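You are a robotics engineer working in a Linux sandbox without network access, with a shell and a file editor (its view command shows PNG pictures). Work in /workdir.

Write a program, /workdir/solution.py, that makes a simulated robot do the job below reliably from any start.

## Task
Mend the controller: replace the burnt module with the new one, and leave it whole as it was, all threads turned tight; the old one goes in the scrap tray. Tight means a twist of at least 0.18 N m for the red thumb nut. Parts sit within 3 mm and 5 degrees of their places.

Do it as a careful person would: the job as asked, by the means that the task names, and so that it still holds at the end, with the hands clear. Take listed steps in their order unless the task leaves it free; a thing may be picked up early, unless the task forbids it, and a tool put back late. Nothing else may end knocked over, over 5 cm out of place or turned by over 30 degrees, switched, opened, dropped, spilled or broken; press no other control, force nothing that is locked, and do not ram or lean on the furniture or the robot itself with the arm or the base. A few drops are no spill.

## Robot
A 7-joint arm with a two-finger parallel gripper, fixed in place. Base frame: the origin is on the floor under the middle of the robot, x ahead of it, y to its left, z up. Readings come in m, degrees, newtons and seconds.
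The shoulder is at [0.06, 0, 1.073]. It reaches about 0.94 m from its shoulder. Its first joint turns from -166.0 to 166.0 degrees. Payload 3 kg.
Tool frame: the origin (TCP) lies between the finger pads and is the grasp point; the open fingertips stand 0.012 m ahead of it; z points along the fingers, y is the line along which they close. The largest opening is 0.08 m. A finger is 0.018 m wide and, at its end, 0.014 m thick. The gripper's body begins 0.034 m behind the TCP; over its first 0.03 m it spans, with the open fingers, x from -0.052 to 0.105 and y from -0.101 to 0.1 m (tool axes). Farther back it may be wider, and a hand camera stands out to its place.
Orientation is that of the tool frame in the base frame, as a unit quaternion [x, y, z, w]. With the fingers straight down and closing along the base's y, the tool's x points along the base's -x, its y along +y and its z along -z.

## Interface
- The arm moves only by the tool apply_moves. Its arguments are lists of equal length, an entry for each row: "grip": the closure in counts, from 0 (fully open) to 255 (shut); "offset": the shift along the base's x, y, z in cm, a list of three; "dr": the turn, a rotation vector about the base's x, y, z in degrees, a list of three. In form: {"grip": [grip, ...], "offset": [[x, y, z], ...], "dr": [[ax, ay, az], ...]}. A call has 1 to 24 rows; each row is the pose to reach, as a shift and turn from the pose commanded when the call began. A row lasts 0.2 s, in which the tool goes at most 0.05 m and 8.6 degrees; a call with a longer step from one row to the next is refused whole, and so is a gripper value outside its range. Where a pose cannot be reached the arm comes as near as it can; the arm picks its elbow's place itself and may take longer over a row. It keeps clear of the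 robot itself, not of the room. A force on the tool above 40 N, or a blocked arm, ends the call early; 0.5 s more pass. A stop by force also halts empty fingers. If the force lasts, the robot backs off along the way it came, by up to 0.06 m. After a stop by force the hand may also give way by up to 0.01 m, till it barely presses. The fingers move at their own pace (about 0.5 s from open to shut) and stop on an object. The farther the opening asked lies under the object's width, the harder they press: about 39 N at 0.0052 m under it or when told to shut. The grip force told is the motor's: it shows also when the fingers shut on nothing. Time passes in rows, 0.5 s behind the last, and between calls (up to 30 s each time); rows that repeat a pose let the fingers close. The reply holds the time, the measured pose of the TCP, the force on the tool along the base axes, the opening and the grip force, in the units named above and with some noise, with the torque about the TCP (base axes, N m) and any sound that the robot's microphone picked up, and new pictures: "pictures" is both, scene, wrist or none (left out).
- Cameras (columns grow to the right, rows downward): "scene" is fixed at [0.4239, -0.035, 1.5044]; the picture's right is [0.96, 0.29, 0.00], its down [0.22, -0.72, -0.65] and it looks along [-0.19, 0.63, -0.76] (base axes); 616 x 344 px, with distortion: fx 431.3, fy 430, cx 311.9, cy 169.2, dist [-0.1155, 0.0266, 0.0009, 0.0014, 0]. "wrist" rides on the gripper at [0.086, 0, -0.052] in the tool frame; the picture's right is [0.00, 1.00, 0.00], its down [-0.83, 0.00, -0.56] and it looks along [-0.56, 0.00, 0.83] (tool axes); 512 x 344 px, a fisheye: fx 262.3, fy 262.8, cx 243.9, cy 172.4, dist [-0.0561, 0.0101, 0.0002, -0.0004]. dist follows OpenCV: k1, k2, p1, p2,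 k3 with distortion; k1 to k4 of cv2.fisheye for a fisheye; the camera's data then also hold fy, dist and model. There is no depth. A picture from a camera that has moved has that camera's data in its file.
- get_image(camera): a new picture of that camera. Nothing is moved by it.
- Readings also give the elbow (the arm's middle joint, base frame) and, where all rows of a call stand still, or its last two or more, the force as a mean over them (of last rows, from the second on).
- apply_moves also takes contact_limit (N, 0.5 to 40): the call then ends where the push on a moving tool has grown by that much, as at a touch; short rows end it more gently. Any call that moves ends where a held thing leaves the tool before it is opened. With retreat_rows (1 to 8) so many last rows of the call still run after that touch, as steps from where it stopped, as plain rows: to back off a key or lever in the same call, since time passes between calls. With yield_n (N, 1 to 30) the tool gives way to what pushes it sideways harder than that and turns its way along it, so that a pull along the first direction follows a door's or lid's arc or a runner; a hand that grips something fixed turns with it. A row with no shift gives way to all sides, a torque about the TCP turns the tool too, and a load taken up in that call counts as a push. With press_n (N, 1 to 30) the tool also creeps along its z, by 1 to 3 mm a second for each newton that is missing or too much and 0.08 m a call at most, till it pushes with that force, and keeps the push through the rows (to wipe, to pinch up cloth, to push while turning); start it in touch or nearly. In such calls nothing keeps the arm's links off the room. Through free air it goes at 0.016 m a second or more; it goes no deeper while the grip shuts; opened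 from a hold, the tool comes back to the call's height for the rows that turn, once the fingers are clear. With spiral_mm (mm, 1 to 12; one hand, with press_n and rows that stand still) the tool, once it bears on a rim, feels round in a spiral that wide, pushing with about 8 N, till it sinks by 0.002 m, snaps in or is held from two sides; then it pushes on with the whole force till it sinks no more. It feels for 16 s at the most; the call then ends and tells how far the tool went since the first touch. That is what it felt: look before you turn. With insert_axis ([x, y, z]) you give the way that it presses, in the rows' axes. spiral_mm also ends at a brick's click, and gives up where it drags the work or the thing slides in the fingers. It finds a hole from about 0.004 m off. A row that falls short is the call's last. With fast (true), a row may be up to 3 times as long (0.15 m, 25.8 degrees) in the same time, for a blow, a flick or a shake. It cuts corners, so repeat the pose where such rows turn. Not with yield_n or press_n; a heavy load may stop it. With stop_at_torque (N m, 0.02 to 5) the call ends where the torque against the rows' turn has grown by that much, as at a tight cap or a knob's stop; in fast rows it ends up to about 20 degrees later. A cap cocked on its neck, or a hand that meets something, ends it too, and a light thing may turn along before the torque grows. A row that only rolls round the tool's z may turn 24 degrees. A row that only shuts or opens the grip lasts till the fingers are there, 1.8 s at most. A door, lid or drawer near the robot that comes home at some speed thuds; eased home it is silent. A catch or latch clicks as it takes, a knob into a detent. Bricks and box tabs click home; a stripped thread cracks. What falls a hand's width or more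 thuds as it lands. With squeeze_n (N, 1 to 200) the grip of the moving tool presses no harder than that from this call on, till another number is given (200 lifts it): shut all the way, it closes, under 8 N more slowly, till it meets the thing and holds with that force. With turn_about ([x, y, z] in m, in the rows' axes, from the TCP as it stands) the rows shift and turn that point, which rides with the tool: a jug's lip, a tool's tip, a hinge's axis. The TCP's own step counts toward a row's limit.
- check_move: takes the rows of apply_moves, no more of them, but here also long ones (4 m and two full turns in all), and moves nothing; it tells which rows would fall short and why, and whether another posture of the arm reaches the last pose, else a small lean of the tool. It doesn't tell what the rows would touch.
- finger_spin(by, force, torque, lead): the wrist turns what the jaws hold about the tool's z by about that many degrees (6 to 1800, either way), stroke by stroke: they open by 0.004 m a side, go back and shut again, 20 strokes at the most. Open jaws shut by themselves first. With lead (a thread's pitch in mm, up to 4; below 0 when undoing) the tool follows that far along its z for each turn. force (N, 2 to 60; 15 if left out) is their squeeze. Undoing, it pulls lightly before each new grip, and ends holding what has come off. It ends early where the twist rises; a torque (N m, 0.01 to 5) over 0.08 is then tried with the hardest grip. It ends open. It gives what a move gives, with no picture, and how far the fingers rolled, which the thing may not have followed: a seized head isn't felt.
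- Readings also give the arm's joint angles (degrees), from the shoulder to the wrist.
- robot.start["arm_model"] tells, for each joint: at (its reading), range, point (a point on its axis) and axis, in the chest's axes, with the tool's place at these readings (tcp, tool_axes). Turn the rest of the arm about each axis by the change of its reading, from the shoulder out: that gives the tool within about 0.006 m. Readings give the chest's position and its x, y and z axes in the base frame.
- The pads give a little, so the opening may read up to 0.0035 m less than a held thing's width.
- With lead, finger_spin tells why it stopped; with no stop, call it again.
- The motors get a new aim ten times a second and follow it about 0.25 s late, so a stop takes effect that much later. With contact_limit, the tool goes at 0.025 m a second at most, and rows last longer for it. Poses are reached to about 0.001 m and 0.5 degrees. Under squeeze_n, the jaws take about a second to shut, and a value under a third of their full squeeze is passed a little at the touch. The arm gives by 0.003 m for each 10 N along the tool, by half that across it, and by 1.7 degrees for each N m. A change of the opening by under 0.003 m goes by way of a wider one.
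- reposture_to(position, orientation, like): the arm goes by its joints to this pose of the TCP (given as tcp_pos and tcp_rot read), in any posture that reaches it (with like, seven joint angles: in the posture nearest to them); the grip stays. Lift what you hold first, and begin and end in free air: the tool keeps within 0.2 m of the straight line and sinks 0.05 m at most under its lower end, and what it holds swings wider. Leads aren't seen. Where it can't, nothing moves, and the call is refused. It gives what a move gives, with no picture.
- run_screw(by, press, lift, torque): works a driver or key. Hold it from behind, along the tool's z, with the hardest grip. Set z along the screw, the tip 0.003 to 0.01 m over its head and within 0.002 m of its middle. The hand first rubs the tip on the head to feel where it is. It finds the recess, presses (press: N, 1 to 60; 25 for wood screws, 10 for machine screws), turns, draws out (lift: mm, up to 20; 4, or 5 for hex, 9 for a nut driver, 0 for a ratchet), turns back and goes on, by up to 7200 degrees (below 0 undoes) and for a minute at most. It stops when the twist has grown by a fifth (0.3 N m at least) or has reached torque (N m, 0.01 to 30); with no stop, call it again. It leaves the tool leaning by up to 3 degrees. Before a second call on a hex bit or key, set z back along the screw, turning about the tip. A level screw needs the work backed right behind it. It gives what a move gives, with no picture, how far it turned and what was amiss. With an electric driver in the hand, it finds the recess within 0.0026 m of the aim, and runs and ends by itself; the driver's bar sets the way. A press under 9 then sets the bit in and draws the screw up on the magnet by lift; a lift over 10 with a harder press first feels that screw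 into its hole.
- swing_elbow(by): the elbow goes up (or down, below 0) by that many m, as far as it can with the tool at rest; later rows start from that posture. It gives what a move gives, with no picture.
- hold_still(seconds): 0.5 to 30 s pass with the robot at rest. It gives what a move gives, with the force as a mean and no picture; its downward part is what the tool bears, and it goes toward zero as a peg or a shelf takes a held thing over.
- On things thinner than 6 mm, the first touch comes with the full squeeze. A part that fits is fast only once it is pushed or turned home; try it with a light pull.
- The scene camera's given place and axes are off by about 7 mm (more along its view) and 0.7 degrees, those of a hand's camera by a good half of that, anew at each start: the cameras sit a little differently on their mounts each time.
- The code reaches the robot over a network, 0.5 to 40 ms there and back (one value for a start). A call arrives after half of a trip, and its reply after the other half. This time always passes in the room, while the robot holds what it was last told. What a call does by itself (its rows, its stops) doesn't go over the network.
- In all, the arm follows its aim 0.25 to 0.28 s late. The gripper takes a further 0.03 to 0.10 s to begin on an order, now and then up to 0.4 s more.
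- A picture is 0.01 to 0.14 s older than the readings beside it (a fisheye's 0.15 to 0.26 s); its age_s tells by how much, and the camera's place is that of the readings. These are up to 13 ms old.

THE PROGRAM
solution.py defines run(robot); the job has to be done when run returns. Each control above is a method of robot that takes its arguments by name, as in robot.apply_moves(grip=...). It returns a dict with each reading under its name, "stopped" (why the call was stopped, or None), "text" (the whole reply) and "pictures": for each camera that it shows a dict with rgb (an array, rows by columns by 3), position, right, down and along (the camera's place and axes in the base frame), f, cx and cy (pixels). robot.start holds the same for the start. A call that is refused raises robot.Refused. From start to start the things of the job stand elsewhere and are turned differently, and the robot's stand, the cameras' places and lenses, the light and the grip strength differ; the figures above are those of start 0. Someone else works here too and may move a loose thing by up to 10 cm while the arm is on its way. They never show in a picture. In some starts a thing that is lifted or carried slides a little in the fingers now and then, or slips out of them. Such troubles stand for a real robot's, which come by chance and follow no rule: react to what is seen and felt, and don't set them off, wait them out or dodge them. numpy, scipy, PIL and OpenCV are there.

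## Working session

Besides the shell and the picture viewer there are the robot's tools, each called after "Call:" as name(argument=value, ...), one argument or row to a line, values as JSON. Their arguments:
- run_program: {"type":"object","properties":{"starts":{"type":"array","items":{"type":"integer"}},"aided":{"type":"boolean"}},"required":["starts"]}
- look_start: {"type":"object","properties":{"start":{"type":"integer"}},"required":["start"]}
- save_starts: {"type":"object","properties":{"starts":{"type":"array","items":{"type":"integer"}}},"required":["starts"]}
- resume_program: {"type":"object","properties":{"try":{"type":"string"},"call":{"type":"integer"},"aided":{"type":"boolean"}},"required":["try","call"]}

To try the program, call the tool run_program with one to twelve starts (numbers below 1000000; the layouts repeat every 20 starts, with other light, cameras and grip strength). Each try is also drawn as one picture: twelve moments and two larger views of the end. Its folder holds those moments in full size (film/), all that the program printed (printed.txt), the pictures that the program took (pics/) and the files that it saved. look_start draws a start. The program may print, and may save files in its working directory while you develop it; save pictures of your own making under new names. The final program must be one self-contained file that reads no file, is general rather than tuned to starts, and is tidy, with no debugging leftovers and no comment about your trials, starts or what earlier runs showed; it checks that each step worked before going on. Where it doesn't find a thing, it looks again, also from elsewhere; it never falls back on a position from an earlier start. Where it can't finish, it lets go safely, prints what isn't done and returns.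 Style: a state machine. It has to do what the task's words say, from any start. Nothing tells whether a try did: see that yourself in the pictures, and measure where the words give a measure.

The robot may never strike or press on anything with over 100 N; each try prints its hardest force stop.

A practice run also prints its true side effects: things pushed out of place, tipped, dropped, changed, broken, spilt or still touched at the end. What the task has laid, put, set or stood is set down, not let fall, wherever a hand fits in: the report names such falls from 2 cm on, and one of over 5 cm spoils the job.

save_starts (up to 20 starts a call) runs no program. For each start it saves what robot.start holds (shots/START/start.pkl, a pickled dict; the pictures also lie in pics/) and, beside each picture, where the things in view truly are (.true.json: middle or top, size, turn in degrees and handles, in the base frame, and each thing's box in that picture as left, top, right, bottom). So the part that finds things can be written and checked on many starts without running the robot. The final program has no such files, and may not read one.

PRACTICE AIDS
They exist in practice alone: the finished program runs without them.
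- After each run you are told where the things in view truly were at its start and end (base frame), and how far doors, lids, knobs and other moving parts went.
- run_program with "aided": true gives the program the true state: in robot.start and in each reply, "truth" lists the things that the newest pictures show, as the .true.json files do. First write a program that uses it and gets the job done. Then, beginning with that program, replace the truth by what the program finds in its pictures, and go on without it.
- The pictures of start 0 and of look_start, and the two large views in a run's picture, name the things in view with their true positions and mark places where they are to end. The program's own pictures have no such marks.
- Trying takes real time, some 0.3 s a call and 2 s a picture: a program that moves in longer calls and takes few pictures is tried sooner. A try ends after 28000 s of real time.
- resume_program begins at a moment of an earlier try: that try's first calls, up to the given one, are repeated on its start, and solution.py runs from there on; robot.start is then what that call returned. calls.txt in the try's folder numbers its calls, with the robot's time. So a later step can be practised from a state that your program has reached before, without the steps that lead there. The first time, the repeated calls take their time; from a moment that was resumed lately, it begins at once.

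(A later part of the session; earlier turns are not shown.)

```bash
        if sum(len(view.outline(thing.shape, thing.pose, screens)[0]) for view in views) < 25:
            return True
        pose, share = fit([(thing.shape, Pose())], thing.pose, views, screens, slack(0.001, 0.0001, 0.01, 0.5))
        if share >= thing.least_share:
            self.believe(thing, pose)
        return share >= thing.least_share - 0.15

    def believe(self, thing, pose):
        if thing is self.bench.block:
            self.bench.shift_block(pose)
        thing.pose, thing.seen = pose, True

    def guesses(self, thing, views):
        """Likely poses of a thing in the pictures, the best first."""
        bench, screens = self.bench, self.bench.boxes(thing)
        if thing.portable:
            levels = (0.012 - BLOCK_HEIGHT, 0.012, 0.030)
        else:
            levels = (-BLOCK_HEIGHT - thing.bounds[0][2],)
            screens = [] if thing is bench.block else screens
        found = [entry for level in levels for entry in likely_poses(thing.shape, views, screens, bench.frame, level, 8)]
        found = [(contrast, pose) for contrast, pose in found if bench.may_lie_at(thing, pose.p)]
        ranked = []
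        for contrast, pose in sorted(found, key=lambda entry: -entry[0])[:8]:
            if thing is bench.block and pose.R[:, 0] @ bench.frame.R[:, 0] < 0:
                pose = pose * Pose(R=turn(Z, 180))
            pose, share = recognise(thing, pose, views, screens)
            if all(np.linalg.norm(pose.p - other.p) > 0.02 or share > merit for merit, other in ranked):
                ranked.append((share, pose))
        return sorted(ranked, key=lambda entry: -entry[0])

    def inspect(self, thing, guess):
        """Looks closely at a guessed pose. Tells whether the thing is there."""
        self.bench.doubt(thing)
        views = self.look_from(self.planner.lookouts(thing, guess.p, thing.view_count))
        if not views:
            return False
        before = self.bench.frame
        if thing is not self.bench.block and not self.still_there(self.bench.block, views):
            self.bench.block.seen = False
        if self.bench.on_block(guess):
            guess = self.bench.frame * before.inverse() * guess
        pose, share = recognise(thing, guess, views, self.bench.boxes(thing) if thing is not self.bench.block else [])
        if share < thing.least_share or not self.bench.may_lie_at(thing, pose.p):
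            return False
        self.believe(thing, thing.oriented(pose, views, self.bench.boxes(thing)))
        return True

    def locate(self, thing):
        """Finds a thing: where it is believed to be, or else anywhere on the bench."""
        if thing.pose is not None and self.inspect(thing, thing.pose):
            return
        views = []
        for wide in (False, True):
            views += self.survey(wide)
            if any(self.inspect(thing, guess) for _, guess in self.guesses(thing, views)[:3]):
                return
        raise Setback(f"the {thing.name} was not found")

    # Handling

    def take_hold(self, part, expected):
        """Records how the part lies in the closed fingers."""
        tool = self.arm.tool
        self.load, self.hold = part, part.squared(tool.inverse() * expected)
        seen, _ = find_in_hand(part.detail, tool * self.hold, self.look(), tool.R)
        self.hold_seen = tool.inverse() * seen
        if np.linalg.norm(self.hold_seen.p - self.hold.p) > 0.004 or angle_between(self.hold_seen.R[:, 2], self.hold.R[:, 2]) > 4:
            self.hold = self.hold_seen

    def check_hold(self):
        """Looks at the carried part and follows a slide in the fingers. Gives the picture."""
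        tool, view = self.arm.tool, self.look()
        seen, strength = find_in_hand(self.load.detail, tool * self.hold_seen, view, tool.R)
        seen = tool.inverse() * seen
        shift = (seen.p - self.hold_seen.p) * [1, 0, 1]
        if strength > 0.3 and (np.linalg.norm(shift) > 0.0013 or angle_between(seen.R[:, 2], self.hold_seen.R[:, 2]) > 2.6):
            self.hold, self.hold_seen = Pose(self.hold.p + shift, seen.R @ self.hold_seen.R.T @ self.hold.R), seen
        self.check_load()
        return view

    def close_in(self, part, tool, opening):
        """Brings the open fingers round a part, with a last look on the way."""
        self.travel(self.arm.within_reach(tool.shifted(0.045 * Z)))
        self.arm.set_jaws(opening)
        views, screens = [self.look()], self.bench.boxes(part)
        if len(views[0].outline(part.shape, part.pose, screens)[0]) > 20:
            if fit([(part.shape, Pose())], part.pose, views, screens, slack(0.0005, 0.0005, 1, 1))[1] < 0.35:
                part.seen = False
                raise Setback(f"the {part.name} is no longer where it was")
        above = tool.shifted(-0.020 * tool.R[:, 2])
        self.arm.move(above, 0.012)
        self.arm.settle(above, 0.001)
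        if self.feel(tool.p - above.p, 6, 0.004) and np.linalg.norm(self.arm.tool.p - tool.p) > 0.004:
            raise Setback(f"the fingers met something beside the {part.name}")
        self.arm.settle(tool, 0.0007)

    def take(self, part, site):
        """Picks a part up so that it can go to the site. False if there is no such grip."""
        grasp = self.planner.grasp(part, site)
        if grasp is None:
            return False
        tool, opening = grasp
        self.close_in(part, tool, opening)
        self.arm.set_jaws(0.0)
        if not self.arm.gripping or abs(self.arm.gap + 0.010 - opening) > 0.005:
            self.arm.set_jaws(opening)
            raise Setback(f"the fingers did not close on the {part.name}")
        self.take_hold(part, part.pose)
        self.lift()
        return True

    def lift(self):
        goal = self.arm.tool.p[2] + 0.024
        for _ in range(3):
            if not self.feel((goal - self.arm.tool.p[2]) * Z, 12, 0.004):
                self.check_hold()
                return
        self.release()
        raise Setback("the part is caught")

    def release(self):
        part, self.load = self.load, None
        part.pose, part.seen = self.arm.tool * self.hold, False
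        self.arm.set_jaws(min(self.arm.gap + 0.009, FULL_OPENING))
        return part

    def line_up(self, site):
        """Brings the carried part over its site, looking at both on the way. Gives its seat."""
        seat = None
        for height in (0.030, 0.006):
            for _ in range(3):
                hold = self.hold
                _, seat = self.planner.placing(self.load, hold, self.arm.gap + 0.009, site)
                if seat is None:
                    return None
                goal = (site.base.pose * seat * hold.inverse()).shifted((site.depth + height) * Z)
                if height > 0.01 or np.linalg.norm((goal.p - self.arm.tool.p)[:2]) > 0.01:
                    self.travel(goal)
                else:
                    self.check_load(self.arm.move(goal, 0.01))
                if not self.still_there(site.base, [self.check_hold()]):
                    site.base.seen = False
                    raise Setback(f"the {site.base.name} is no longer where it was")
                if self.hold is hold:
                    break
        self.arm.settle((site.base.pose * seat * self.hold.inverse()).shifted((site.depth + 0.004) * Z), 0.0004 if site.depth else 0.001)
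        self.check_load()
        return site.base.pose * seat

    def set_down(self, site):
        """Lowers the carried part to its site by touch and lets go. False if it cannot go there as it is held."""
        part = self.load
        seat = self.line_up(site)
        if seat is None:
            return False

        def too_high():
            return (self.arm.tool * self.hold).p[2] - seat.p[2]

        allowed = 0.0022 if site.depth else 0.004
        for _ in range(3):
            before = too_high()
            touched = self.feel(-(before + 0.006) * Z, part.touch_force)
            if touched and (too_high() < allowed or before - too_high() < 0.001):
                break
        if too_high() > allowed:
            self.check_hold()
        if too_high() > allowed and site.depth:
            self.arm.press_down(6, **({"spiral_mm": 4} if too_high() > site.depth - 0.003 else {}))
            self.check_load()
        if too_high() > allowed + 0.001:
            self.rise(0.02)
            raise Setback(f"the {part.name} did not go down into its place")
        self.release()
        return True

    def carry(self, part, site):
        """Takes a part to a site; or to a rest on the mat, if it needs another grip first."""
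        if self.load is None:
            self.locate(part)
            if not self.take(part, site):
                site = self.resting_place()
                if not self.take(part, site):
                    raise Setback(f"there is no room to grip the {part.name}")
        if not self.set_down(site) and not self.set_down(self.resting_place()):
            raise Setback(f"there is no room to set the {part.name} down")
        self.withdraw()

    def resting_place(self):
        self.bench.chart(self.survey())
        site = self.planner.rest()
        if site is None:
            raise Setback("there is no bare spot on the mat")
        return site

    def withdraw(self):
        self.arm.shift(-0.022 * self.arm.tool.R[:, 2], 0.008)
        self.rise(0.02)
E
cat > src/h_job.py <<'E'


# --------------------------------------------------------------------------------------------- job

THREAD_PITCH_MM, TIGHT_TORQUE = 1.0, 0.27
PARKING_Y = -0.035
NUT_FOOT, NUT_START, NUT_ENTRY = 0.0104, 0.0058, 0.0042


class State(Enum):
    FIND_CONTROLLER = "find the controller"
    FIND_THING = "find a thing"
    UNSCREW_NUT = "unscrew a thumb nut"
    PARK_NUT = "put a thumb nut aside"
    PARK_BAR = "put the clamp bar aside"
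    SCRAP_MODULE = "put the burnt module in the scrap tray"
    FIT_MODULE = "fit the new module"
    LAY_BAR = "lay the clamp bar on its studs"
    START_NUT = "put a thumb nut on its stud"
    TIGHTEN_NUT = "tighten a thumb nut"
    CHECK_WORK = "check the work"
    DONE = "done"


class Repair(Worker):
    """The state machine. Each state does one step; what is then known of the parts decides the next."""

    MOST_STEPS, MOST_SETBACKS_IN_A_ROW = 110, 7

    def __init__(self, robot):
        super().__init__(robot)
        self.surveyed = self.checked = False
        self.actions = {
            State.FIND_CONTROLLER: self.find_controller, State.FIND_THING: self.locate,
            State.UNSCREW_NUT: self.unscrew_nut, State.PARK_NUT: self.park_nut, State.PARK_BAR: self.park_bar,
            State.SCRAP_MODULE: self.scrap_module, State.FIT_MODULE: self.fit_module, State.LAY_BAR: self.lay_bar,
            State.START_NUT: self.start_nut, State.TIGHTEN_NUT: self.tighten_nut, State.CHECK_WORK: self.check_work}

    def run(self):
        setbacks = 0
        for _ in range(self.MOST_STEPS):
            state, thing = self.next_state()
            if state is State.DONE:
                print("Done: the new module is in, both nuts are tight and the burnt module is in the tray.")
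                return
            self.checked = False
            try:
                self.actions[state](thing)
                setbacks = setbacks if state is State.FIND_THING else 0
            except (Setback, self.arm.robot.Refused) as trouble:
                print(f"Could not {state.value} this time: {trouble}.")
                setbacks += 1
                if setbacks >= self.MOST_SETBACKS_IN_A_ROW:
                    break
        self.give_up()

    # What is where

    def sits_at(self, part, place, within, height, tilt):
        miss = self.bench.frame.local(part.pose.p) - place
        return part is not self.load and np.linalg.norm(miss[:2]) < within and abs(miss[2]) < height and part.tilt < tilt

    def stud_under(self, nut):
        return next((x for x in (-STUD_X, STUD_X) if self.sits_at(nut, [x, 0, NUT_Z + 0.003], 0.003, 0.0052, 12)), None)

    def parking_under(self, nut):
        return next((x for x in (-STUD_X, STUD_X) if self.sits_at(nut, [x, PARKING_Y, NUT_FOOT], 0.006, 0.003, 10)), None)

    def bar_at(self, place, within, height, tilt):
        askew = abs((self.bench.bar.pose.yaw - self.bench.frame.yaw + 90) % 180 - 90)
        return self.sits_at(self.bench.bar, place, within, height, tilt) and askew < 4

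    def bar_on_studs(self):
        return self.bar_at([0, 0, BAR_Z], 0.003, 0.0022, 3)

    def bar_out_of_the_way(self):
        bar = self.bench.bar
        return self.bar_at([0, PARKING_Y, 0.020], 0.008, 0.004, 5) or (bar is not self.load and not self.bench.on_block(bar.pose))

    def burnt_in_tray(self):
        return self.bench.burnt is not self.load and self.bench.tray.holds(self.bench.burnt)

    def new_in_socket(self):
        new = self.bench.new
        askew = abs(wrap(new.pose.yaw - self.bench.frame.yaw))
        return self.sits_at(new, [self.bench.socket_x, 0, MODULE_Z], 0.0028, 0.002, 5) and askew < 5

    def next_state(self):
        bench = self.bench
        if not self.surveyed:
            return State.FIND_CONTROLLER, None
        for thing in [bench.block, bench.tray] + bench.parts:
            if not thing.seen and thing is not self.load:
                return State.FIND_THING, thing
        nuts = sorted(bench.nuts, key=lambda nut: nut is not self.load)
        swapped = self.new_in_socket()
        for nut in nuts:
            if nut.threaded and not (swapped and self.bar_on_studs() and not nut.crossed):
                if self.load is None:
                    return State.UNSCREW_NUT, nut
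        if not swapped and self.load not in (bench.burnt, bench.new):
            if not self.bar_out_of_the_way():
                loose = [nut for nut in nuts if self.parking_under(nut) is None]
                return (State.PARK_NUT, loose[0]) if loose and self.load is not bench.bar else (State.PARK_BAR, bench.bar)
        if not self.burnt_in_tray() and self.load in (None, bench.burnt):
            return State.SCRAP_MODULE, bench.burnt
        if not swapped:
            return State.FIT_MODULE, bench.new
        if not self.bar_on_studs() and self.load in (None, bench.bar):
            return State.LAY_BAR, bench.bar
        for nut in sorted(nuts, key=lambda nut: (nut is not self.load, self.stud_under(nut) is None)):
            if not nut.tight:
                return (State.START_NUT if self.stud_under(nut) is None else State.TIGHTEN_NUT), nut
        return (State.DONE if self.checked else State.CHECK_WORK), None

    # The states

    def sight_controller(self):
        """The controller's rough pose, from either camera, with the hand moved about if need be."""
        home = self.arm.tool
        for angle in (0, 35, -35, 70, -70):
            if angle:
                about = Pose(self.arm.shoulder, turn(Z, angle))
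                self.arm.move(Pose(about.at(home.p - about.p), about.R @ home.R), rest=2)
            for camera in ("scene", "wrist"):
                pose = spot_controller(View(self.arm.picture(camera)), self.arm.shoulder)
                if pose is not None:
                    return pose
        raise Setback("it is not in sight")

    def find_controller(self, _):
        bench, arm = self.bench, self.arm
        rough = self.sight_controller()
        arm.move(arm.aimed_at(rough.p, rough.yaw + 90, 0.32, 28), rest=2)
        views = [self.look()]
        frame = spot_controller(views[0], arm.shoulder)
        if frame is None:
            raise Setback("the hand's camera does not see it")
        self.assume_closed(frame)
        bench.chart(views)
        front = frame.yaw + 90
        poses = [arm.aimed_at(frame.p, front + yaw, distance, tilt) for yaw, distance, tilt in ((-70, 0.23, 34), (0, 0.20, 18), (80, 0.23, 34), (0, 0.18, 48))]
        poses += [arm.within_reach(pointing(frame.at([x, -0.005, 0.078]), front)) for x in (-0.07, 0.07)]
        views += self.look_from(poses)
        frame, self.mount, share = calibrate(WHOLE_CONTROLLER, frame, views, controller_screens(frame))
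        if share < 0.6:
            raise Setback("its pictures do not agree")
        self.assume_closed(frame)
        warmth = [surface_warmth(frame * Pose([x, 0, MODULE_Z]), views, bench.bar.boxes()) for x in SOCKET_X]
        bench.socket_x = SOCKET_X[int(np.argmax(warmth))]
        self.believe(bench.burnt, frame * Pose([bench.socket_x, 0, MODULE_Z]))
        views = views[:5] + self.survey()
        for thing in (bench.tray, bench.pad, bench.new):
            for share, pose in self.guesses(thing, views)[:1]:
                thing.pose = pose if share > 0.45 else None
        bench.chart(views)
        self.surveyed = True

    def assume_closed(self, frame):
        bench = self.bench
        bench.block.pose, bench.block.seen = frame, True
        self.believe(bench.bar, frame * Pose([0, 0, BAR_Z]))
        for nut, x in zip(bench.nuts, (-STUD_X, STUD_X)):
            self.believe(nut, frame * Pose([x, 0, NUT_Z]))
            nut.threaded = True

    def enclose_nut(self, nut):
        """Sets the open fingers round a nut on its stud, on the stud's axis."""
        x, height = self.stud_under(nut), self.bench.frame.local(nut.pose.p)[2]
        if x is None:
            nut.threaded = nut.tight = nut.crossed = False
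            raise Setback("it is not on a stud")
        self.close_in(nut, self.planner.over_stud(self.bench.frame.at([x, 0, height + 0.005])), 0.040)

    def unscrew_nut(self, nut):
        self.locate(nut)
        self.enclose_nut(nut)
        below = nut.pose.p - self.arm.tool.p
        nut.tight = nut.seen = False
        for attempt in range(7):
            harder = {"force": 20} if attempt < 4 else {"force": 35, "torque": 0.6}
            self.arm.spin(by=-1800, lead=-THREAD_PITCH_MM, **harder)
            if self.arm.gripping:
                nut.threaded = nut.crossed = False
                self.take_hold(nut, Pose(self.arm.tool.p + below, nut.pose.R))
                self.lift()
                return
        self.withdraw()
        raise Setback("it does not come off")

    def free_end(self, nut, taken):
        """The end of the controller nearest to a nut, of those that the other nut has not taken."""
        other = taken(next(other for other in self.bench.nuts if other is not nut))
        return -other if other is not None else np.copysign(STUD_X, self.bench.frame.local(nut.pose.p)[0])

    def park_nut(self, nut):
        self.carry(nut, Site(self.bench.block, Pose([self.free_end(nut, self.parking_under), PARKING_Y, NUT_FOOT])))

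    def park_bar(self, bar):
        self.carry(bar, Site(self.bench.block, Pose([0, PARKING_Y, 0.020])))

    def scrap_module(self, burnt):
        tray = self.bench.tray
        if self.load is None:
            self.locate(tray)
        turns = [turn(Z, yaw) for yaw in range(0, 360, 15)]
        self.carry(burnt, Site(tray, Pose([0, 0, tray.floor + MODULE_Z]), turns=turns))

    def fit_module(self, new):
        self.carry(new, Site(self.bench.block, Pose([self.bench.socket_x, 0, MODULE_Z]), 0.005))

    def lay_bar(self, bar):
        self.carry(bar, Site(self.bench.block, Pose([0, 0, BAR_Z]), STUD_TOP - BAR_Z + 0.005))

    def start_nut(self, nut):
        self.carry(nut, Site(self.bench.block, Pose([self.free_end(nut, self.stud_under), 0, NUT_Z + NUT_START]), NUT_ENTRY))

    def tighten_nut(self, nut):
        self.enclose_nut(nut)
        nut.threaded, nut.seen = True, False
        for _ in range(5):
            stopped = self.arm.spin(by=1800, lead=THREAD_PITCH_MM, force=20, torque=TIGHT_TORQUE)
            if stopped:
                break
        self.arm.set_jaws(0.045)
        self.withdraw()
        nut.pose = self.bench.frame * Pose([self.stud_under(nut), 0, NUT_Z])
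        self.locate(nut)
        nut.crossed = self.bench.frame.local(nut.pose.p)[2] > NUT_Z + 0.002
        nut.tight = "torque" in stopped and not nut.crossed
        if not nut.tight:
            raise Setback("it did not come down tight on the bar")

    def check_work(self, _):
        self.locate(self.bench.tray)
        self.locate(self.bench.burnt)
        self.clear_hands()
        self.checked = True

    def clear_hands(self):
        frame = self.bench.frame
        self.travel(self.arm.aimed_at(frame.p, frame.yaw + 90, 0.3, 30))

    def give_up(self):
        state, _ = self.next_state()
        print(f"Not finished. The step that is due: {state.value}.")
        try:
            if self.load is not None and not self.set_down(self.resting_place()):
                raise Setback("no room")
        except (Setback, self.arm.robot.Refused):
            if self.load is not None:
                self.arm.shift(-0.3 * Z, 0.004, contact_limit=4)
                self.release()
        self.withdraw()
        self.rise(0.08)


def run(robot):
    Repair(robot).run()
E
python - <<'E'
s=open('/workdir/src/e_bench.py').read()
s=s.replace('''        self.name, self.pose = name, None

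    def boxes(self):
        return [Box(self.pose, *self.bounds)]
''','''        self.name, self.pose, self.seen = name, None, False

    def boxes(self):
        return [Box(self.pose, *self.bounds)]

    def oriented(self, pose, views, screens):
        """Of the poses that have the same outline, the one that the pictures bear out."""
        return pose
''')
s=s.replace('''        return pose.at(lattice(*zip(*self.bounds)))
''','''        return pose.at(lattice(*zip(*self.bounds)))

    def squared(self, hold):
        """A hold after the closing pads have centred the part and turned it square to themselves."""
        k = np.abs(hold.R[1]).argmax()
        return Pose(hold.p * [1, 0, 1], swing(hold.R[:, k], np.sign(hold.R[1, k]) * Y) @ hold.R)
''')
s=s.replace('''    threaded = tight = False
''','''    threaded = tight = crossed = False

    def squared(self, hold):
        return Pose(hold.p * [1, 0, 1], swing(hold.R[:, 2], hold.R[:, 2] * [1, 0, 1]) @ hold.R)
''')
s=s.replace('''    view_count, tip_levels = 3, (-0.0055, 0.0)
''','''    view_count, tip_levels = 3, (-0.0055, 0.0)

    def oriented(self, pose, views, screens):
        return pose if tab_evidence(pose, views, screens) >= 0 else pose * Pose(R=turn(Z, 180))
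''')
s=s.replace('''    def on_block(self, part):
        x, y, z = self.frame.local(part.pose.p)
        return abs(x) < 0.12 and abs(y) < 0.055 and z > 0
''','''    def on_block(self, pose):
        x, y, z = self.frame.local(pose.p)
        return abs(x) < 0.12 and abs(y) < 0.055 and z > 0.002

    def may_lie_at(self, thing, point):
        """Whether something could bear a thing there."""
        if not thing.portable:
            return True
        height = point[2] - self.level
        if self.on_block(Pose(point)):
            return height < BLOCK_HEIGHT + 0.06
        return 0 < height < 0.045 and self.lookup(self.clutter, point[None])[0] < 0.05

    def doubt(self, thing):
        thing.seen = False
''').replace("self.on_block(part):","self.on_block(part.pose):")
open('/workdir/src/e_bench.py','w').write(s)
E
cat > dbg_tail.py <<'E'


# ===== development harness (not part of the final program) =====
import pickle, time as _time, traceback
np.set_printoptions(precision=1, suppress=True, linewidth=250)
_T = {"truth": [], "n": 0, "job": None}
def log(*a):
    with open("log.txt", "a") as f: print(*a, file=f)
_SKIP = ('chest', 'elbow', 'tcp_', 'time', 'ft_f', 'torque:', 'finger_gap', 'grasp', 'joint angles', 'stops so', 'joints allow', 'mean force')
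class Spy:
    def __init__(s, r): s.r = r; s.start = r.start; s.Refused = r.Refused
    def __getattr__(s, name):
        def call(**kw):
            rep = getattr(s.r, name)(**kw); job = _T["job"]
            if rep.get("truth"): _T["truth"] = rep["truth"]
            if name == "get_image":
                cam = kw["camera"]; P = dict(rep["pictures"][cam]); rd = job.arm.reading
                P.update(tcp_pos=rd["tcp_pos"], tcp_rot=rd["tcp_rot"], truth=rep.get("truth"), gap=rd["finger_gap"], mount=(job.mount.p, job.mount.R),
                         beliefs=[None if t.pose is None else (t.pose.p, t.pose.R) for t in [job.bench.block, job.bench.tray, job.bench.pad] + job.bench.parts], socket=job.bench.socket_x)
                pickle.dump(P, open("x%03d.pkl" % _T["n"], "wb")); log("      pic", _T["n"]); _T["n"] += 1
            else:
                T = Pose(rep["tcp_pos"], Rotation.from_quat(rep["tcp_rot"]).as_matrix()); fr = job.bench.block.pose or Pose()
                extra = " | ".join(x for x in rep["text"].split("\n") if not x.startswith(_SKIP))
                opts = {k: v for k, v in kw.items() if k not in ("grip", "offset", "dr")}
                log("      %s t=%.0f" % (name[:5], rep["time"]), fr.local(T.p) * 1e3, "yaw %.1f lean %.1f" % (wrap(heading(T) - fr.yaw - 90), angle_between(T.R[:, 2], -Z)), "F", rep["ft_force"], "gap %.1f/%.0f" % (rep["finger_gap"] * 1e3, rep["grasp_force"]), "q7 %.0f" % rep["joint angles"][6], opts or "", extra[:170])
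            return rep
        return call
_NAMES = {"thumb nut": ("red thumb nut", 0.0029), "clamp bar": ("clamp bar", 0), "burnt module": ("burnt module", -0.0021), "new module": ("new module", -0.0021), "scrap tray": ("scrap tray", 0), "foam pad": ("pink foam pad", 0), "controller": ("heater controller block", 0.003)}
def _versus(thing, pose):
    name, dz = _NAMES[thing.name]
    tr = [t for t in _T["truth"] if t["name"] == name and "centre" in t]
    fr = _T["job"].bench.frame
    out = "%s at %s yaw %.1f tilt %.1f" % (thing.name, fr.local(pose.p) * 1e3, wrap(pose.yaw - fr.yaw), angle_between(pose.R[:, 2], Z))
    if tr:
        t = min(tr, key=lambda t: np.linalg.norm(t["centre"] - pose.p))
        out += " ERR %s dyaw %.1f true tilt %s" % ((pose.p - t["centre"] - dz * pose.R[:, 2]) @ fr.R * 1e3, wrap(pose.yaw - t["yaw"]), t.get("tilt"))
    return out
def _wrap(owner, name, after):
    old = getattr(owner, name) if not isinstance(owner, dict) else owner[name]
    def new(*a, **k):
        t = _time.time(); r = old(*a, **k); after(r, a, _time.time() - t); return r
    if isinstance(owner, dict): owner[name] = new
    else: setattr(owner, name, new)
_wrap(globals(), "recognise", lambda r, a, t: log("    recognise %.2f" % r[1], _versus(a[0], r[0]), "(%d views, %.1fs)" % (len(a[2]), t)))
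_wrap(globals(), "calibrate", lambda r, a, t: log("  calibrate %.2f" % r[2], r[0].p * 1e3, "%.2f" % r[0].yaw, r[1].p * 1e3))
_wrap(globals(), "tab_evidence", lambda r, a, t: log("    tabs %.2f" % r))
_wrap(globals(), "find_in_hand", lambda r, a, t: log("    in hand %.2f" % r[1], "shift", (r[0].p - a[1].p) @ a[3] * 1e3, "pitch %.1f" % np.degrees(Rotation.from_matrix(r[0].R @ a[1].R.T).as_rotvec() @ a[3][:, 1]), _versus(_T["job"].load, r[0])))
_wrap(Worker, "check_hold", lambda r, a, t: log("    hold", a[0].hold.p * 1e3, _versus(a[0].load, a[0].load.pose)))
_wrap(Worker, "inspect", lambda r, a, t: log("  inspect", r, _versus(a[1], a[1].pose) if r else a[1].name))
_wrap(Worker, "release", lambda r, a, t: log("  release", _versus(r, r.pose)))
_wrap(Planner, "grasp", lambda r, a, t: log("  grasp", a[1].name, type(a[2]).__name__, r and (a[0].bench.frame.local(r[0].p) * 1e3, "yaw %.0f lean %.0f open %.3f room %.1f" % (wrap(heading(r[0]) - a[0].bench.frame.yaw - 90), angle_between(r[0].R[:, 2], -Z), r[1], 1e3 * a[0].bench.hand_room(r[0], r[1], a[1]))), "%.1fs" % t))
_wrap(Repair, "next_state", lambda r, a, t: log("STATE t=%.0f" % a[0].arm.reading["time"], r[0].name, r[1] and r[1].name))
_fit = fit
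def fit(pieces, pose, views, screens, freedom, *a, **k):
    r = _fit(pieces, pose, views, screens, freedom, *a, **k)
    if freedom[0] <= 0.001: log("    refit %.2f" % r[1], pieces[0][0].half * 2e3, (r[0].p - pose.p) @ _T["job"].bench.frame.R * 1e3, "%.2f" % wrap(r[0].yaw - pose.yaw))
    return r
_print = print
def print(*a, **k):
    _print(*a, **k)
    if "file" not in k: log("PRINT", *a)
def run(robot):
    job = _T["job"] = Repair(Spy(robot))
    try: job.run()
    except Exception:
        log(traceback.format_exc()); raise
E
python build.py dbg_tail.py && python -c "import solution" && wc -l lib.py
```

```text
1528 lib.py
```

```bash
cd /workdir && ls && wc -l src/*.py dbg_tail.py build.py && cat build.py && cat src/a_geometry.py src/b_vision.py
```

```text
build.py
cal.pkl
cal005.pkl
dbg.py
dbg_tail.py
explib.py
geo.py
lib.py
mont.py
pics
runs
shots
solution.py
src
start0
t1.py
t2.py
t3.py
t4.py
t5.py
t6.py
t7.py
t8.py
t9.py
t_cal.py
t_cal2.py
t_mod0.py
tlib.py
v
vis.py
  164 src/a_geometry.py
  234 src/b_vision.py
  136 src/c_search.py
  140 src/d_arm.py
  186 src/e_bench.py
  145 src/f_plan.py
  264 src/g_skills.py
  259 src/h_job.py
   66 dbg_tail.py
    6 build.py
 1600 total
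import sys,glob
s=''.join(open(f).read() for f in sorted(glob.glob('src/[a-y]_*.py')))
open('lib.py','w').write(s)
if len(sys.argv)>1:
    if sys.argv[1]!='final': s+=''.join(open(f).read() for f in sys.argv[1:])
    open('solution.py','w').write(s)
"""Mend the heater controller: swap its burnt power module for the new one.

Lengths are in metres and angles in degrees. The controller's frame lies in the middle of its top
face, with x along the clamp bar and y toward the back. A part's frame lies in its middle.
"""
import itertools
from enum import Enum
from functools import cached_property, lru_cache

import cv2
import numpy as np
from scipy import ndimage
from scipy.spatial.transform import Rotation

X, Y, Z = np.eye(3)


class Setback(Exception):
    """A step did not work out and has to be tried afresh."""


# ---------------------------------------------------------------------------------------- geometry

def unit(v):
    return v / (np.linalg.norm(v, axis=-1, keepdims=True) + 1e-12)


def wrap(angle):
    return (angle + 180) % 360 - 180


def angle_between(a, b):
    return np.degrees(np.arccos(np.clip(unit(a) @ unit(b), -1, 1)))


def turn(axis, angle):
    return Rotation.from_rotvec(np.radians(angle) * unit(axis)).as_matrix()


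def swing(a, b):
    """The shortest turn that takes direction a to direction b."""
    return turn(np.cross(a, b), angle_between(a, b))


def lattice(*axes):
    return np.array(list(itertools.product(*axes)), float)


class Pose:
    """A place and an orientation."""

    def __init__(self, p=(0, 0, 0), R=np.eye(3)):
        self.p, self.R = np.array(p, float), np.array(R, float)

    @property
    def yaw(self):
        return np.degrees(np.arctan2(self.R[1, 0], self.R[0, 0]))

    def at(self, points):
        return np.asarray(points, float) @ self.R.T + self.p

    def local(self, points):
        return (np.asarray(points, float) - self.p) @ self.R

    def __mul__(self, other):
        return Pose(self.at(other.p), self.R @ other.R)

    def inverse(self):
        return Pose(-self.p @ self.R, self.R.T)

    def shifted(self, shift):
        return Pose(self.p + shift, self.R)

    def nudged(self, step, axes):
        """Shifted by step[:3] and turned about its origin by step[3:] (radians), along the given axes."""
        return Pose(self.p + axes @ step[:3], Rotation.from_rotvec(axes @ step[3:6]).as_matrix() @ self.R)


class Box:
    """A box between two corners, given in some frame."""

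    def __init__(self, frame, low, high):
        self.pose = frame * Pose(np.add(low, high) / 2)
        self.half = np.abs(np.subtract(high, low)) / 2

    def distance(self, points):
        beyond = np.abs(self.pose.local(points)) - self.half
        return np.linalg.norm(np.maximum(beyond, 0), axis=-1) + np.minimum(beyond.max(-1), 0)

    def skin(self, spacing):
        """Points all over the surface."""
        points = lattice(*(np.linspace(-h, h, 2 + int(2 * h / spacing)) for h in self.half))
        return self.pose.at(points[np.any(np.isclose(np.abs(points), self.half), axis=1)])

    def hides(self, eye, points, depth=0.004):
        origin = self.pose.local(eye)
        way = self.pose.local(points) - origin
        heading = unit(way) + 1e-9
        a, b = (-self.half - origin) / heading, (self.half - origin) / heading
        enter, leave = np.minimum(a, b).max(-1), np.maximum(a, b).min(-1)
        return (enter < leave) & (leave > 0) & (enter < np.linalg.norm(way, axis=-1) - depth)


def hidden(boxes, eye, points):
    return np.any([np.zeros(len(points), bool)] + [box.hides(eye, points) for box in boxes], axis=0)


class Shape:
    """An upright convex prism, perhaps narrower at its foot, and the mix of colour channels in which it stands out."""

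    def __init__(self, outline, height, spacing, foot=1.0, **colour):
        self.colour = colour
        n = len(outline)
        low = np.column_stack([foot * outline, np.full(n, -height / 2)])
        high = np.column_stack([outline, np.full(n, height / 2)])
        self.half = high.max(0)
        self.normals = np.vstack([unit(np.cross(np.roll(low, -1, 0) - low, high - low)), Z, -Z])
        self.offsets = np.r_[np.sum(self.normals[:n] * low, 1), height / 2, height / 2]
        samples = []
        for i in range(n):
            j = (i + 1) % n
            for a, b, face in ((high[i], high[j], n), (low[i], low[j], n + 1), (low[j], high[j], j)):
                count = round(np.linalg.norm(b - a) / spacing)
                samples += [(a + (b - a) * (k + 0.5) / count, unit(b - a), (i, face)) for k in range(count)]
        self.points, self.tangents, self.faces = (np.array(column) for column in zip(*samples))

    @classmethod
    def cuboid(cls, x, y, z, spacing, **colour):
        return cls(np.array([[1, 1], [-1, 1], [-1, -1], [1, -1]]) * [x / 2, y / 2], z, spacing, **colour)

    @classmethod
    def cylinder(cls, radius, z, spacing, **colour):
        angles = np.linspace(0, 2 * np.pi, 32, endpoint=False)
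        return cls(radius * np.column_stack([np.cos(angles), np.sin(angles)]), z, spacing, **colour)

    def outline(self, eye, creases=False):
        """Points on the edges that bound the shape as seen from `eye`, and those edges' directions."""
        facing = (self.normals @ eye > self.offsets)[self.faces]
        on = facing[:, 0] != facing[:, 1]
        if creases:
            on |= facing[:, 0] & (np.sum(self.normals[self.faces[:, 0]] * self.normals[self.faces[:, 1]], 1) < 0.5)
        return self.points[on], self.tangents[on]

    def box(self, pose, margin=0.0):
        return Box(pose, -self.half - margin, self.half + margin)


BLOCK = Shape.cuboid(0.2303, 0.1003, 0.0002, 0.004, light=0.5, green=-1.5)
NUT = Shape.cylinder(0.0127, 0.0092, 0.002, warm=1.0, green=-1.0)
BAR = Shape.cuboid(0.224, 0.016, 0.010, 0.002, light=-0.5, tint=-1.0, warm=-1.5)
MODULE = Shape.cuboid(0.0253, 0.035, 0.0165, 0.002, light=-0.5, tint=-1.0)
TRAY = Shape.cuboid(0.098, 0.083, 0.0245, 0.005, foot=0.93, warm=1.0, green=0.5)
PAD = Shape.cuboid(0.069, 0.069, 0.012, 0.005, green=-2.0)

BLOCK_HEIGHT = 0.045
STUD_X, STUD_TOP = 0.098, 0.040
SOCKET_X = (-0.05, 0.0, 0.05)
BAR_Z, NUT_Z, MODULE_Z = 0.025, 0.0404, 0.0119

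TAB = Shape.cuboid(0.0063, 0.0008, 0.008, 0.002)
NUT_DETAIL = [(NUT, Pose()), (Shape.cylinder(0.0034, 0.0002, 0.0006), Pose([0, 0, 0.0046]))]
BAR_DETAIL = [(BAR, Pose())] + [(Shape.cylinder(0.004, 0.0002, 0.0006), Pose([x, 0, 0.005])) for x in (-STUD_X, STUD_X)]
MODULE_DETAIL = [(MODULE, Pose()), (Shape.cuboid(0.028, 0.042, 0.003, 0.002), Pose([0, 0, -0.0104]))]
MODULE_DETAIL += [(TAB, Pose([x, y, 0.0121])) for x, y in ((-0.007, -0.0135), (0.007, -0.0135), (0, 0.0135))]


# ------------------------------------------------------------------------------------------ vision

class View:
    """One picture with its camera, and the parts of the hand that stand in its way."""

    def __init__(self, picture, mount=Pose(), screens=()):
        self.rgb = picture["rgb"].astype(np.float32)
        self.focal = np.array([picture["f"], picture.get("fy", picture["f"])])
        self.centre = np.array([picture["cx"], picture["cy"]])
        self.dist = np.array(picture.get("dist", np.zeros(5)), float)
        self.fisheye = picture.get("model") == "fisheye"
        axes = np.array([picture["right"], picture["down"], picture["along"]]).T
        self.nominal = Pose(picture["position"], Rotation.from_matrix(axes).as_matrix())
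        self.camera = self.nominal * mount
        self.screens = list(screens)
        self.images = {}

    @cached_property
    def channels(self):
        red, green, blue = np.moveaxis(np.log(cv2.GaussianBlur(self.rgb, (0, 0), 0.6) + 8), 2, 0)
        greenness = green - (red + blue) / 2
        return {"light": (red + green + blue) / 3, "green": greenness, "tint": np.abs(greenness), "warm": (red - blue) / 2}

    def image(self, shape):
        """A picture in which the shape is brighter than what surrounds it."""
        if shape not in self.images:
            self.images[shape] = sum(weight * self.channels[name] for name, weight in shape.colour.items())
        return self.images[shape]

    @cached_property
    def mat(self):
        """Where the picture shows the bare green mat."""
        green, warm, light = (cv2.blur(self.channels[name], (3, 3)) for name in ("green", "warm", "light"))
        greenish = (green >= min(0.1, np.percentile(green, 90))) & (green - warm >= np.percentile(green - warm, 40))
        alike = (np.abs(green - np.median(green[greenish])) < 0.075) & (np.abs(warm - np.median(warm[greenish])) < 0.1)
        return alike & (light > np.median(light[greenish]) - 0.6)

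    @cached_property
    def sharpness(self):
        """How strongly the colour changes across lines that run in each of eight directions."""
        colour = np.dstack([self.channels[name] for name in ("light", "green", "warm")])
        dx, dy = (cv2.Sobel(colour, cv2.CV_32F, *order, scale=1 / 8) for order in ((1, 0), (0, 1)))
        changes = (np.linalg.norm(np.cos(a) * dy - np.sin(a) * dx, axis=2).astype(np.float32) for a in np.arange(8) * np.pi / 8)
        return [cv2.GaussianBlur(change / (change + 0.1), (0, 0), 0.7) for change in changes]

    def bend(self, t):
        s, k = t * t, self.dist
        return 1 + s * (k[0] + s * (k[1] + (s * (k[2] + s * k[3]) if self.fisheye else 0)))

    def project(self, points):
        q = self.camera.local(points)
        r = np.hypot(q[..., 0], q[..., 1]) + 1e-12
        angle = np.minimum(np.arctan2(r, q[..., 2]), 1.5)
        t = angle if self.fisheye else np.tan(angle)
        return q[..., :2] * (t * self.bend(t) / r)[..., None] * self.focal + self.centre

    def ray(self, pixels):
        m = (np.asarray(pixels, float) - self.centre) / self.focal
        t = bent = np.linalg.norm(m, axis=-1) + 1e-12
        for _ in range(8):
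            t = bent / self.bend(t)
        angle = t if self.fisheye else np.arctan(t)
        return np.concatenate([m * (np.sin(angle) / bent)[..., None], np.cos(angle)[..., None]], -1) @ self.camera.R.T

    def shows(self, points, screens=()):
        pixels = self.project(points)
        within = np.all((pixels > 5) & (pixels < np.array(self.rgb.shape[1::-1]) - 6), axis=-1)
        within &= np.linalg.norm((pixels - self.centre) / self.focal, axis=-1) < 0.95
        return within & ~hidden(self.screens + list(screens), self.camera.p, points)

    def outline(self, shape, pose, screens):
        """The shape's outline as far as it is in view: points, their pixels and the inward directions."""
        points, tangents = shape.outline(pose.local(self.camera.p))
        points, tangents = pose.at(points), tangents @ pose.R.T
        seen = self.shows(points, screens)
        points, tangents = points[seen], tangents[seen]
        pixels = self.project(points)
        along = unit(self.project(points + 1e-4 * tangents) - pixels)
        inward = along[:, ::-1] * [-1, 1]
        deeper = self.project(points + 1e-3 * (pose.p - points)) - pixels
        return points, pixels, inward * np.sign(np.sum(inward * deeper, 1))[:, None]

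    def edges(self, shape, pose, screens, reach):
        """The outline's points that have an edge within `reach` pixels, each with the normal of the
        plane through that edge and the camera; and how many points are in view."""
        points, pixels, inward = self.outline(shape, pose, screens)
        if not len(points):
            return points, points, 0
        along = inward[:, ::-1] * [-1, 1]
        steps = np.arange(-reach - 3, reach + 3.1, 0.5)
        comb = pixels[:, None, None] + inward[:, None, None] * steps[:, None, None] + along[:, None, None] * [[-1], [0], [1]]
        rows, lines = np.arange(len(points)), comb.reshape(len(points), -1, 2)
        rise = slope(sample(self.image(shape), lines).reshape(comb.shape[:3]).mean(2))
        best = np.argmax(rise[:, 6:-6] * (1 - 0.3 * (steps[6:-6] / reach) ** 2), 1) + 6
        colours = sample(self.rgb, lines).reshape(comb.shape[:3] + (3,)).mean(2)
        change = unit(colours[rows, best + 4] - colours[rows, best - 4])
        sharp = slope(np.sum(colours * change[:, None], 2))
        peak = np.argmax(np.where(np.abs(np.arange(len(steps)) - best[:, None]) <= 3, sharp, -np.inf), 1)
        a, b, c = (sharp[rows, peak + k] for k in (-1, 0, 1))
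        found = (rise[rows, best] > 0.025) & (b >= a) & (b >= c) & (b > 1.5)
        shift = steps[peak] + 0.25 * (a - c) / np.minimum(a - 2 * b + c, -1e-9)
        hits = (pixels + inward * shift[:, None])[found]
        planes = unit(np.cross(self.ray(hits), self.ray(hits + along[found])))
        return points[found], planes, len(points)


def sample(image, pixels):
    grid = np.asarray(pixels, np.float32)
    values = cv2.remap(image, grid.reshape(-1, grid.shape[-2], 2), None, cv2.INTER_LINEAR, borderMode=cv2.BORDER_REPLICATE)
    return values.reshape(grid.shape[:-1] + image.shape[2:])


def slope(profiles):
    return 2 * ndimage.gaussian_filter1d(profiles, 1.2, axis=1, order=1, mode="nearest")


def slack(across, up, tilt, yaw):
    """How freely a fit may shift and turn a thing."""
    return np.r_[across, across, up, np.radians([tilt, tilt, yaw])]


def lever(points, origin, planes, axes):
    return np.hstack([planes @ axes, np.cross(points - origin, planes) @ axes])


def edge_equations(view, pieces, pose, screens, reach, axes):
    """Misses in pixels, their change with the pose and with the camera, and the count of points in view."""
    found = [view.edges(shape, pose * offset, screens, reach) for shape, offset in pieces]
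    points, planes = (np.vstack([f[k] for f in found]) for k in (0, 1))
    sight = points - view.camera.p
    planes = planes * (view.focal[0] / np.linalg.norm(sight, axis=1))[:, None]
    return (np.sum(planes * sight, 1), lever(points, pose.p, planes, axes),
            -lever(points, view.camera.p, planes, view.camera.R), sum(f[2] for f in found))


def robust_step(misses, changes, freedom, gone, scale):
    """The step that best undoes the misses, wild ones aside, while the way gone stays within `freedom`."""
    step, stiffness = np.zeros(len(freedom)), 1 / freedom ** 2
    for softness in (4, 2, 1, 1, 1):
        weights = 1 / (1 + ((misses + changes @ step) / (scale * softness)) ** 2) ** 2
        weighted = changes.T * weights
        step = -np.linalg.solve(weighted @ changes + np.diag(stiffness), weighted @ misses + stiffness * gone)
    return step


def fit(pieces, pose, views, screens, freedom, axes=np.eye(3), reaches=(6, 4, 3, 2)):
    """Pulls a model's outline onto the edges in the pictures. Gives the pose and the share that matches."""
    gone = np.zeros(6)
    for reach in reaches:
        misses, changes, _, counts = zip(*(edge_equations(view, pieces, pose, screens, reach, axes) for view in views))
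        misses, changes = np.concatenate(misses), np.vstack(changes)
        step = robust_step(misses, changes, freedom, gone, 0.4 + 0.2 * reach)
        pose, gone = pose.nudged(step, axes), gone + step
    return pose, np.sum(np.abs(misses + changes @ step) < 1.0) / max(sum(counts), 20)


def best_matches(pieces, poses, shifts, views, screens, count):
    """Tries each pose at each shift, and gives those whose outline has the most contrast."""
    ranked = []
    for pose in poses:
        total, weight = np.zeros(len(shifts)), 20
        for view, (shape, offset) in itertools.product(views, pieces):
            points, pixels, inward = view.outline(shape, pose * offset, screens)
            if len(points):
                keep = slice(None, None, 1 + len(points) // 50)
                middle = (pose * offset).p
                moved = pixels[keep] + (view.project(middle + shifts) - view.project(middle))[:, None]
                image = view.image(shape)
                contrast = sample(image, moved + 3 * inward[keep]) - sample(image, moved - 3 * inward[keep])
                total += np.clip(contrast, -0.3, 0.3).sum(1)
                weight += moved.shape[1]
        ranked.append((total.max() / weight, pose.shifted(shifts[total.argmax()])))
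    return [pose for _, pose in sorted(ranked, key=lambda entry: -entry[0])[:count]]


def calibrate(pieces, pose, views, screens):
    """Finds a level thing and the wrist camera's error on its mount together, from several views."""
    gone, mount = np.zeros(12), Pose()
    freedom = np.r_[slack(0.05, 0.05, 1e-3, 20), slack(0.003, 0.003, 0.3, 0.3)]
    shifts = lattice(np.arange(-0.021, 0.022, 0.003), np.arange(-0.021, 0.022, 0.003), [0])
    for view in views:
        view.camera = view.nominal
    apparent = [fit(pieces, best_matches(pieces, [pose], shifts, [view], screens, 1)[0], [view], screens,
                    slack(0.01, 0.01, 1, 3))[0] for view in views]
    for reach in (0, 0, 4, 3, 2, 2):
        misses, changes, count = [], [], 0
        for view, seen in zip(views, apparent):
            if reach:
                miss, by_pose, by_camera, in_view = edge_equations(view, pieces, pose, screens, reach, np.eye(3))
            else:
                miss, by_pose, by_camera, in_view = edge_equations(view, pieces, seen, screens, 2, np.eye(3))
                miss = miss + by_pose @ np.r_[pose.p - seen.p, Rotation.from_matrix(pose.R @ seen.R.T).as_rotvec()]
            misses.append(miss)
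            changes.append(np.hstack([by_pose, by_camera]))
            count += in_view
        misses, changes = np.concatenate(misses), np.vstack(changes)
        step = robust_step(misses, changes, freedom, gone, 0.4 + 0.2 * reach if reach else 6)
        pose, mount, gone = pose.nudged(step[:6], np.eye(3)), mount.nudged(step[6:], mount.R), gone + step
        for k, view in enumerate(views):
            moved = view.nominal * mount * view.camera.inverse()
            view.camera, apparent[k] = view.nominal * mount, moved * apparent[k]
    return pose, mount, np.sum(np.abs(misses + changes @ step) < 1.0) / max(count, 20)


WHOLE_CONTROLLER = [(BLOCK, Pose())] + [(NUT, Pose([x, 0, NUT_Z])) for x in (-STUD_X, STUD_X)]


def controller_screens(block):
    """What stands on the closed controller and may hide its rim."""
    return [Box(block, [-0.113, -0.010, 0.019], [0.113, 0.010, 0.030]), Box(block, [-0.066, -0.02, 0.002], [0.066, 0.02, 0.028])]


def spot_controller(view, shoulder):
    """The controller's rough pose from one picture, by its two red nuts and its rim; or None."""
    red = (view.image(NUT) > 0.55) & (view.channels["green"] < -0.18)
    _, _, stats, middles = cv2.connectedComponentsWithStats(ndimage.binary_closing(red).astype(np.uint8))
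    spots = [(view.ray(middle), stat[cv2.CC_STAT_AREA]) for middle, stat in zip(middles[1:], stats[1:])]
    spots = [(ray, area) for ray, area in spots if area > 12 and ray[2] < -0.2]
    best, best_share = None, 0.45
    for (a, area_a), (b, area_b) in itertools.combinations(spots, 2):
        a, b = a / -a[2], b / -b[2]
        drop = 2 * STUD_X / np.linalg.norm(a - b)
        expected = np.pi * (0.013 * view.focal[0] / (drop * np.linalg.norm(a + b) / 2)) ** 2
        if not 0.25 < min(area_a, area_b) / expected <= max(area_a, area_b) / expected < 2.5:
            continue
        middle = view.camera.p + drop * (a + b) / 2 - NUT_Z * Z
        along = unit(b - a) * np.sign(np.cross(b - a, middle - shoulder)[2])
        pose = Pose(middle, np.column_stack([along, np.cross(Z, along), Z]))
        pose, share = fit(WHOLE_CONTROLLER, pose, [view], controller_screens(pose), slack(0.01, 0.01, 1e-3, 3))
        if share > best_share:
            best, best_share = pose, share
    return best
```

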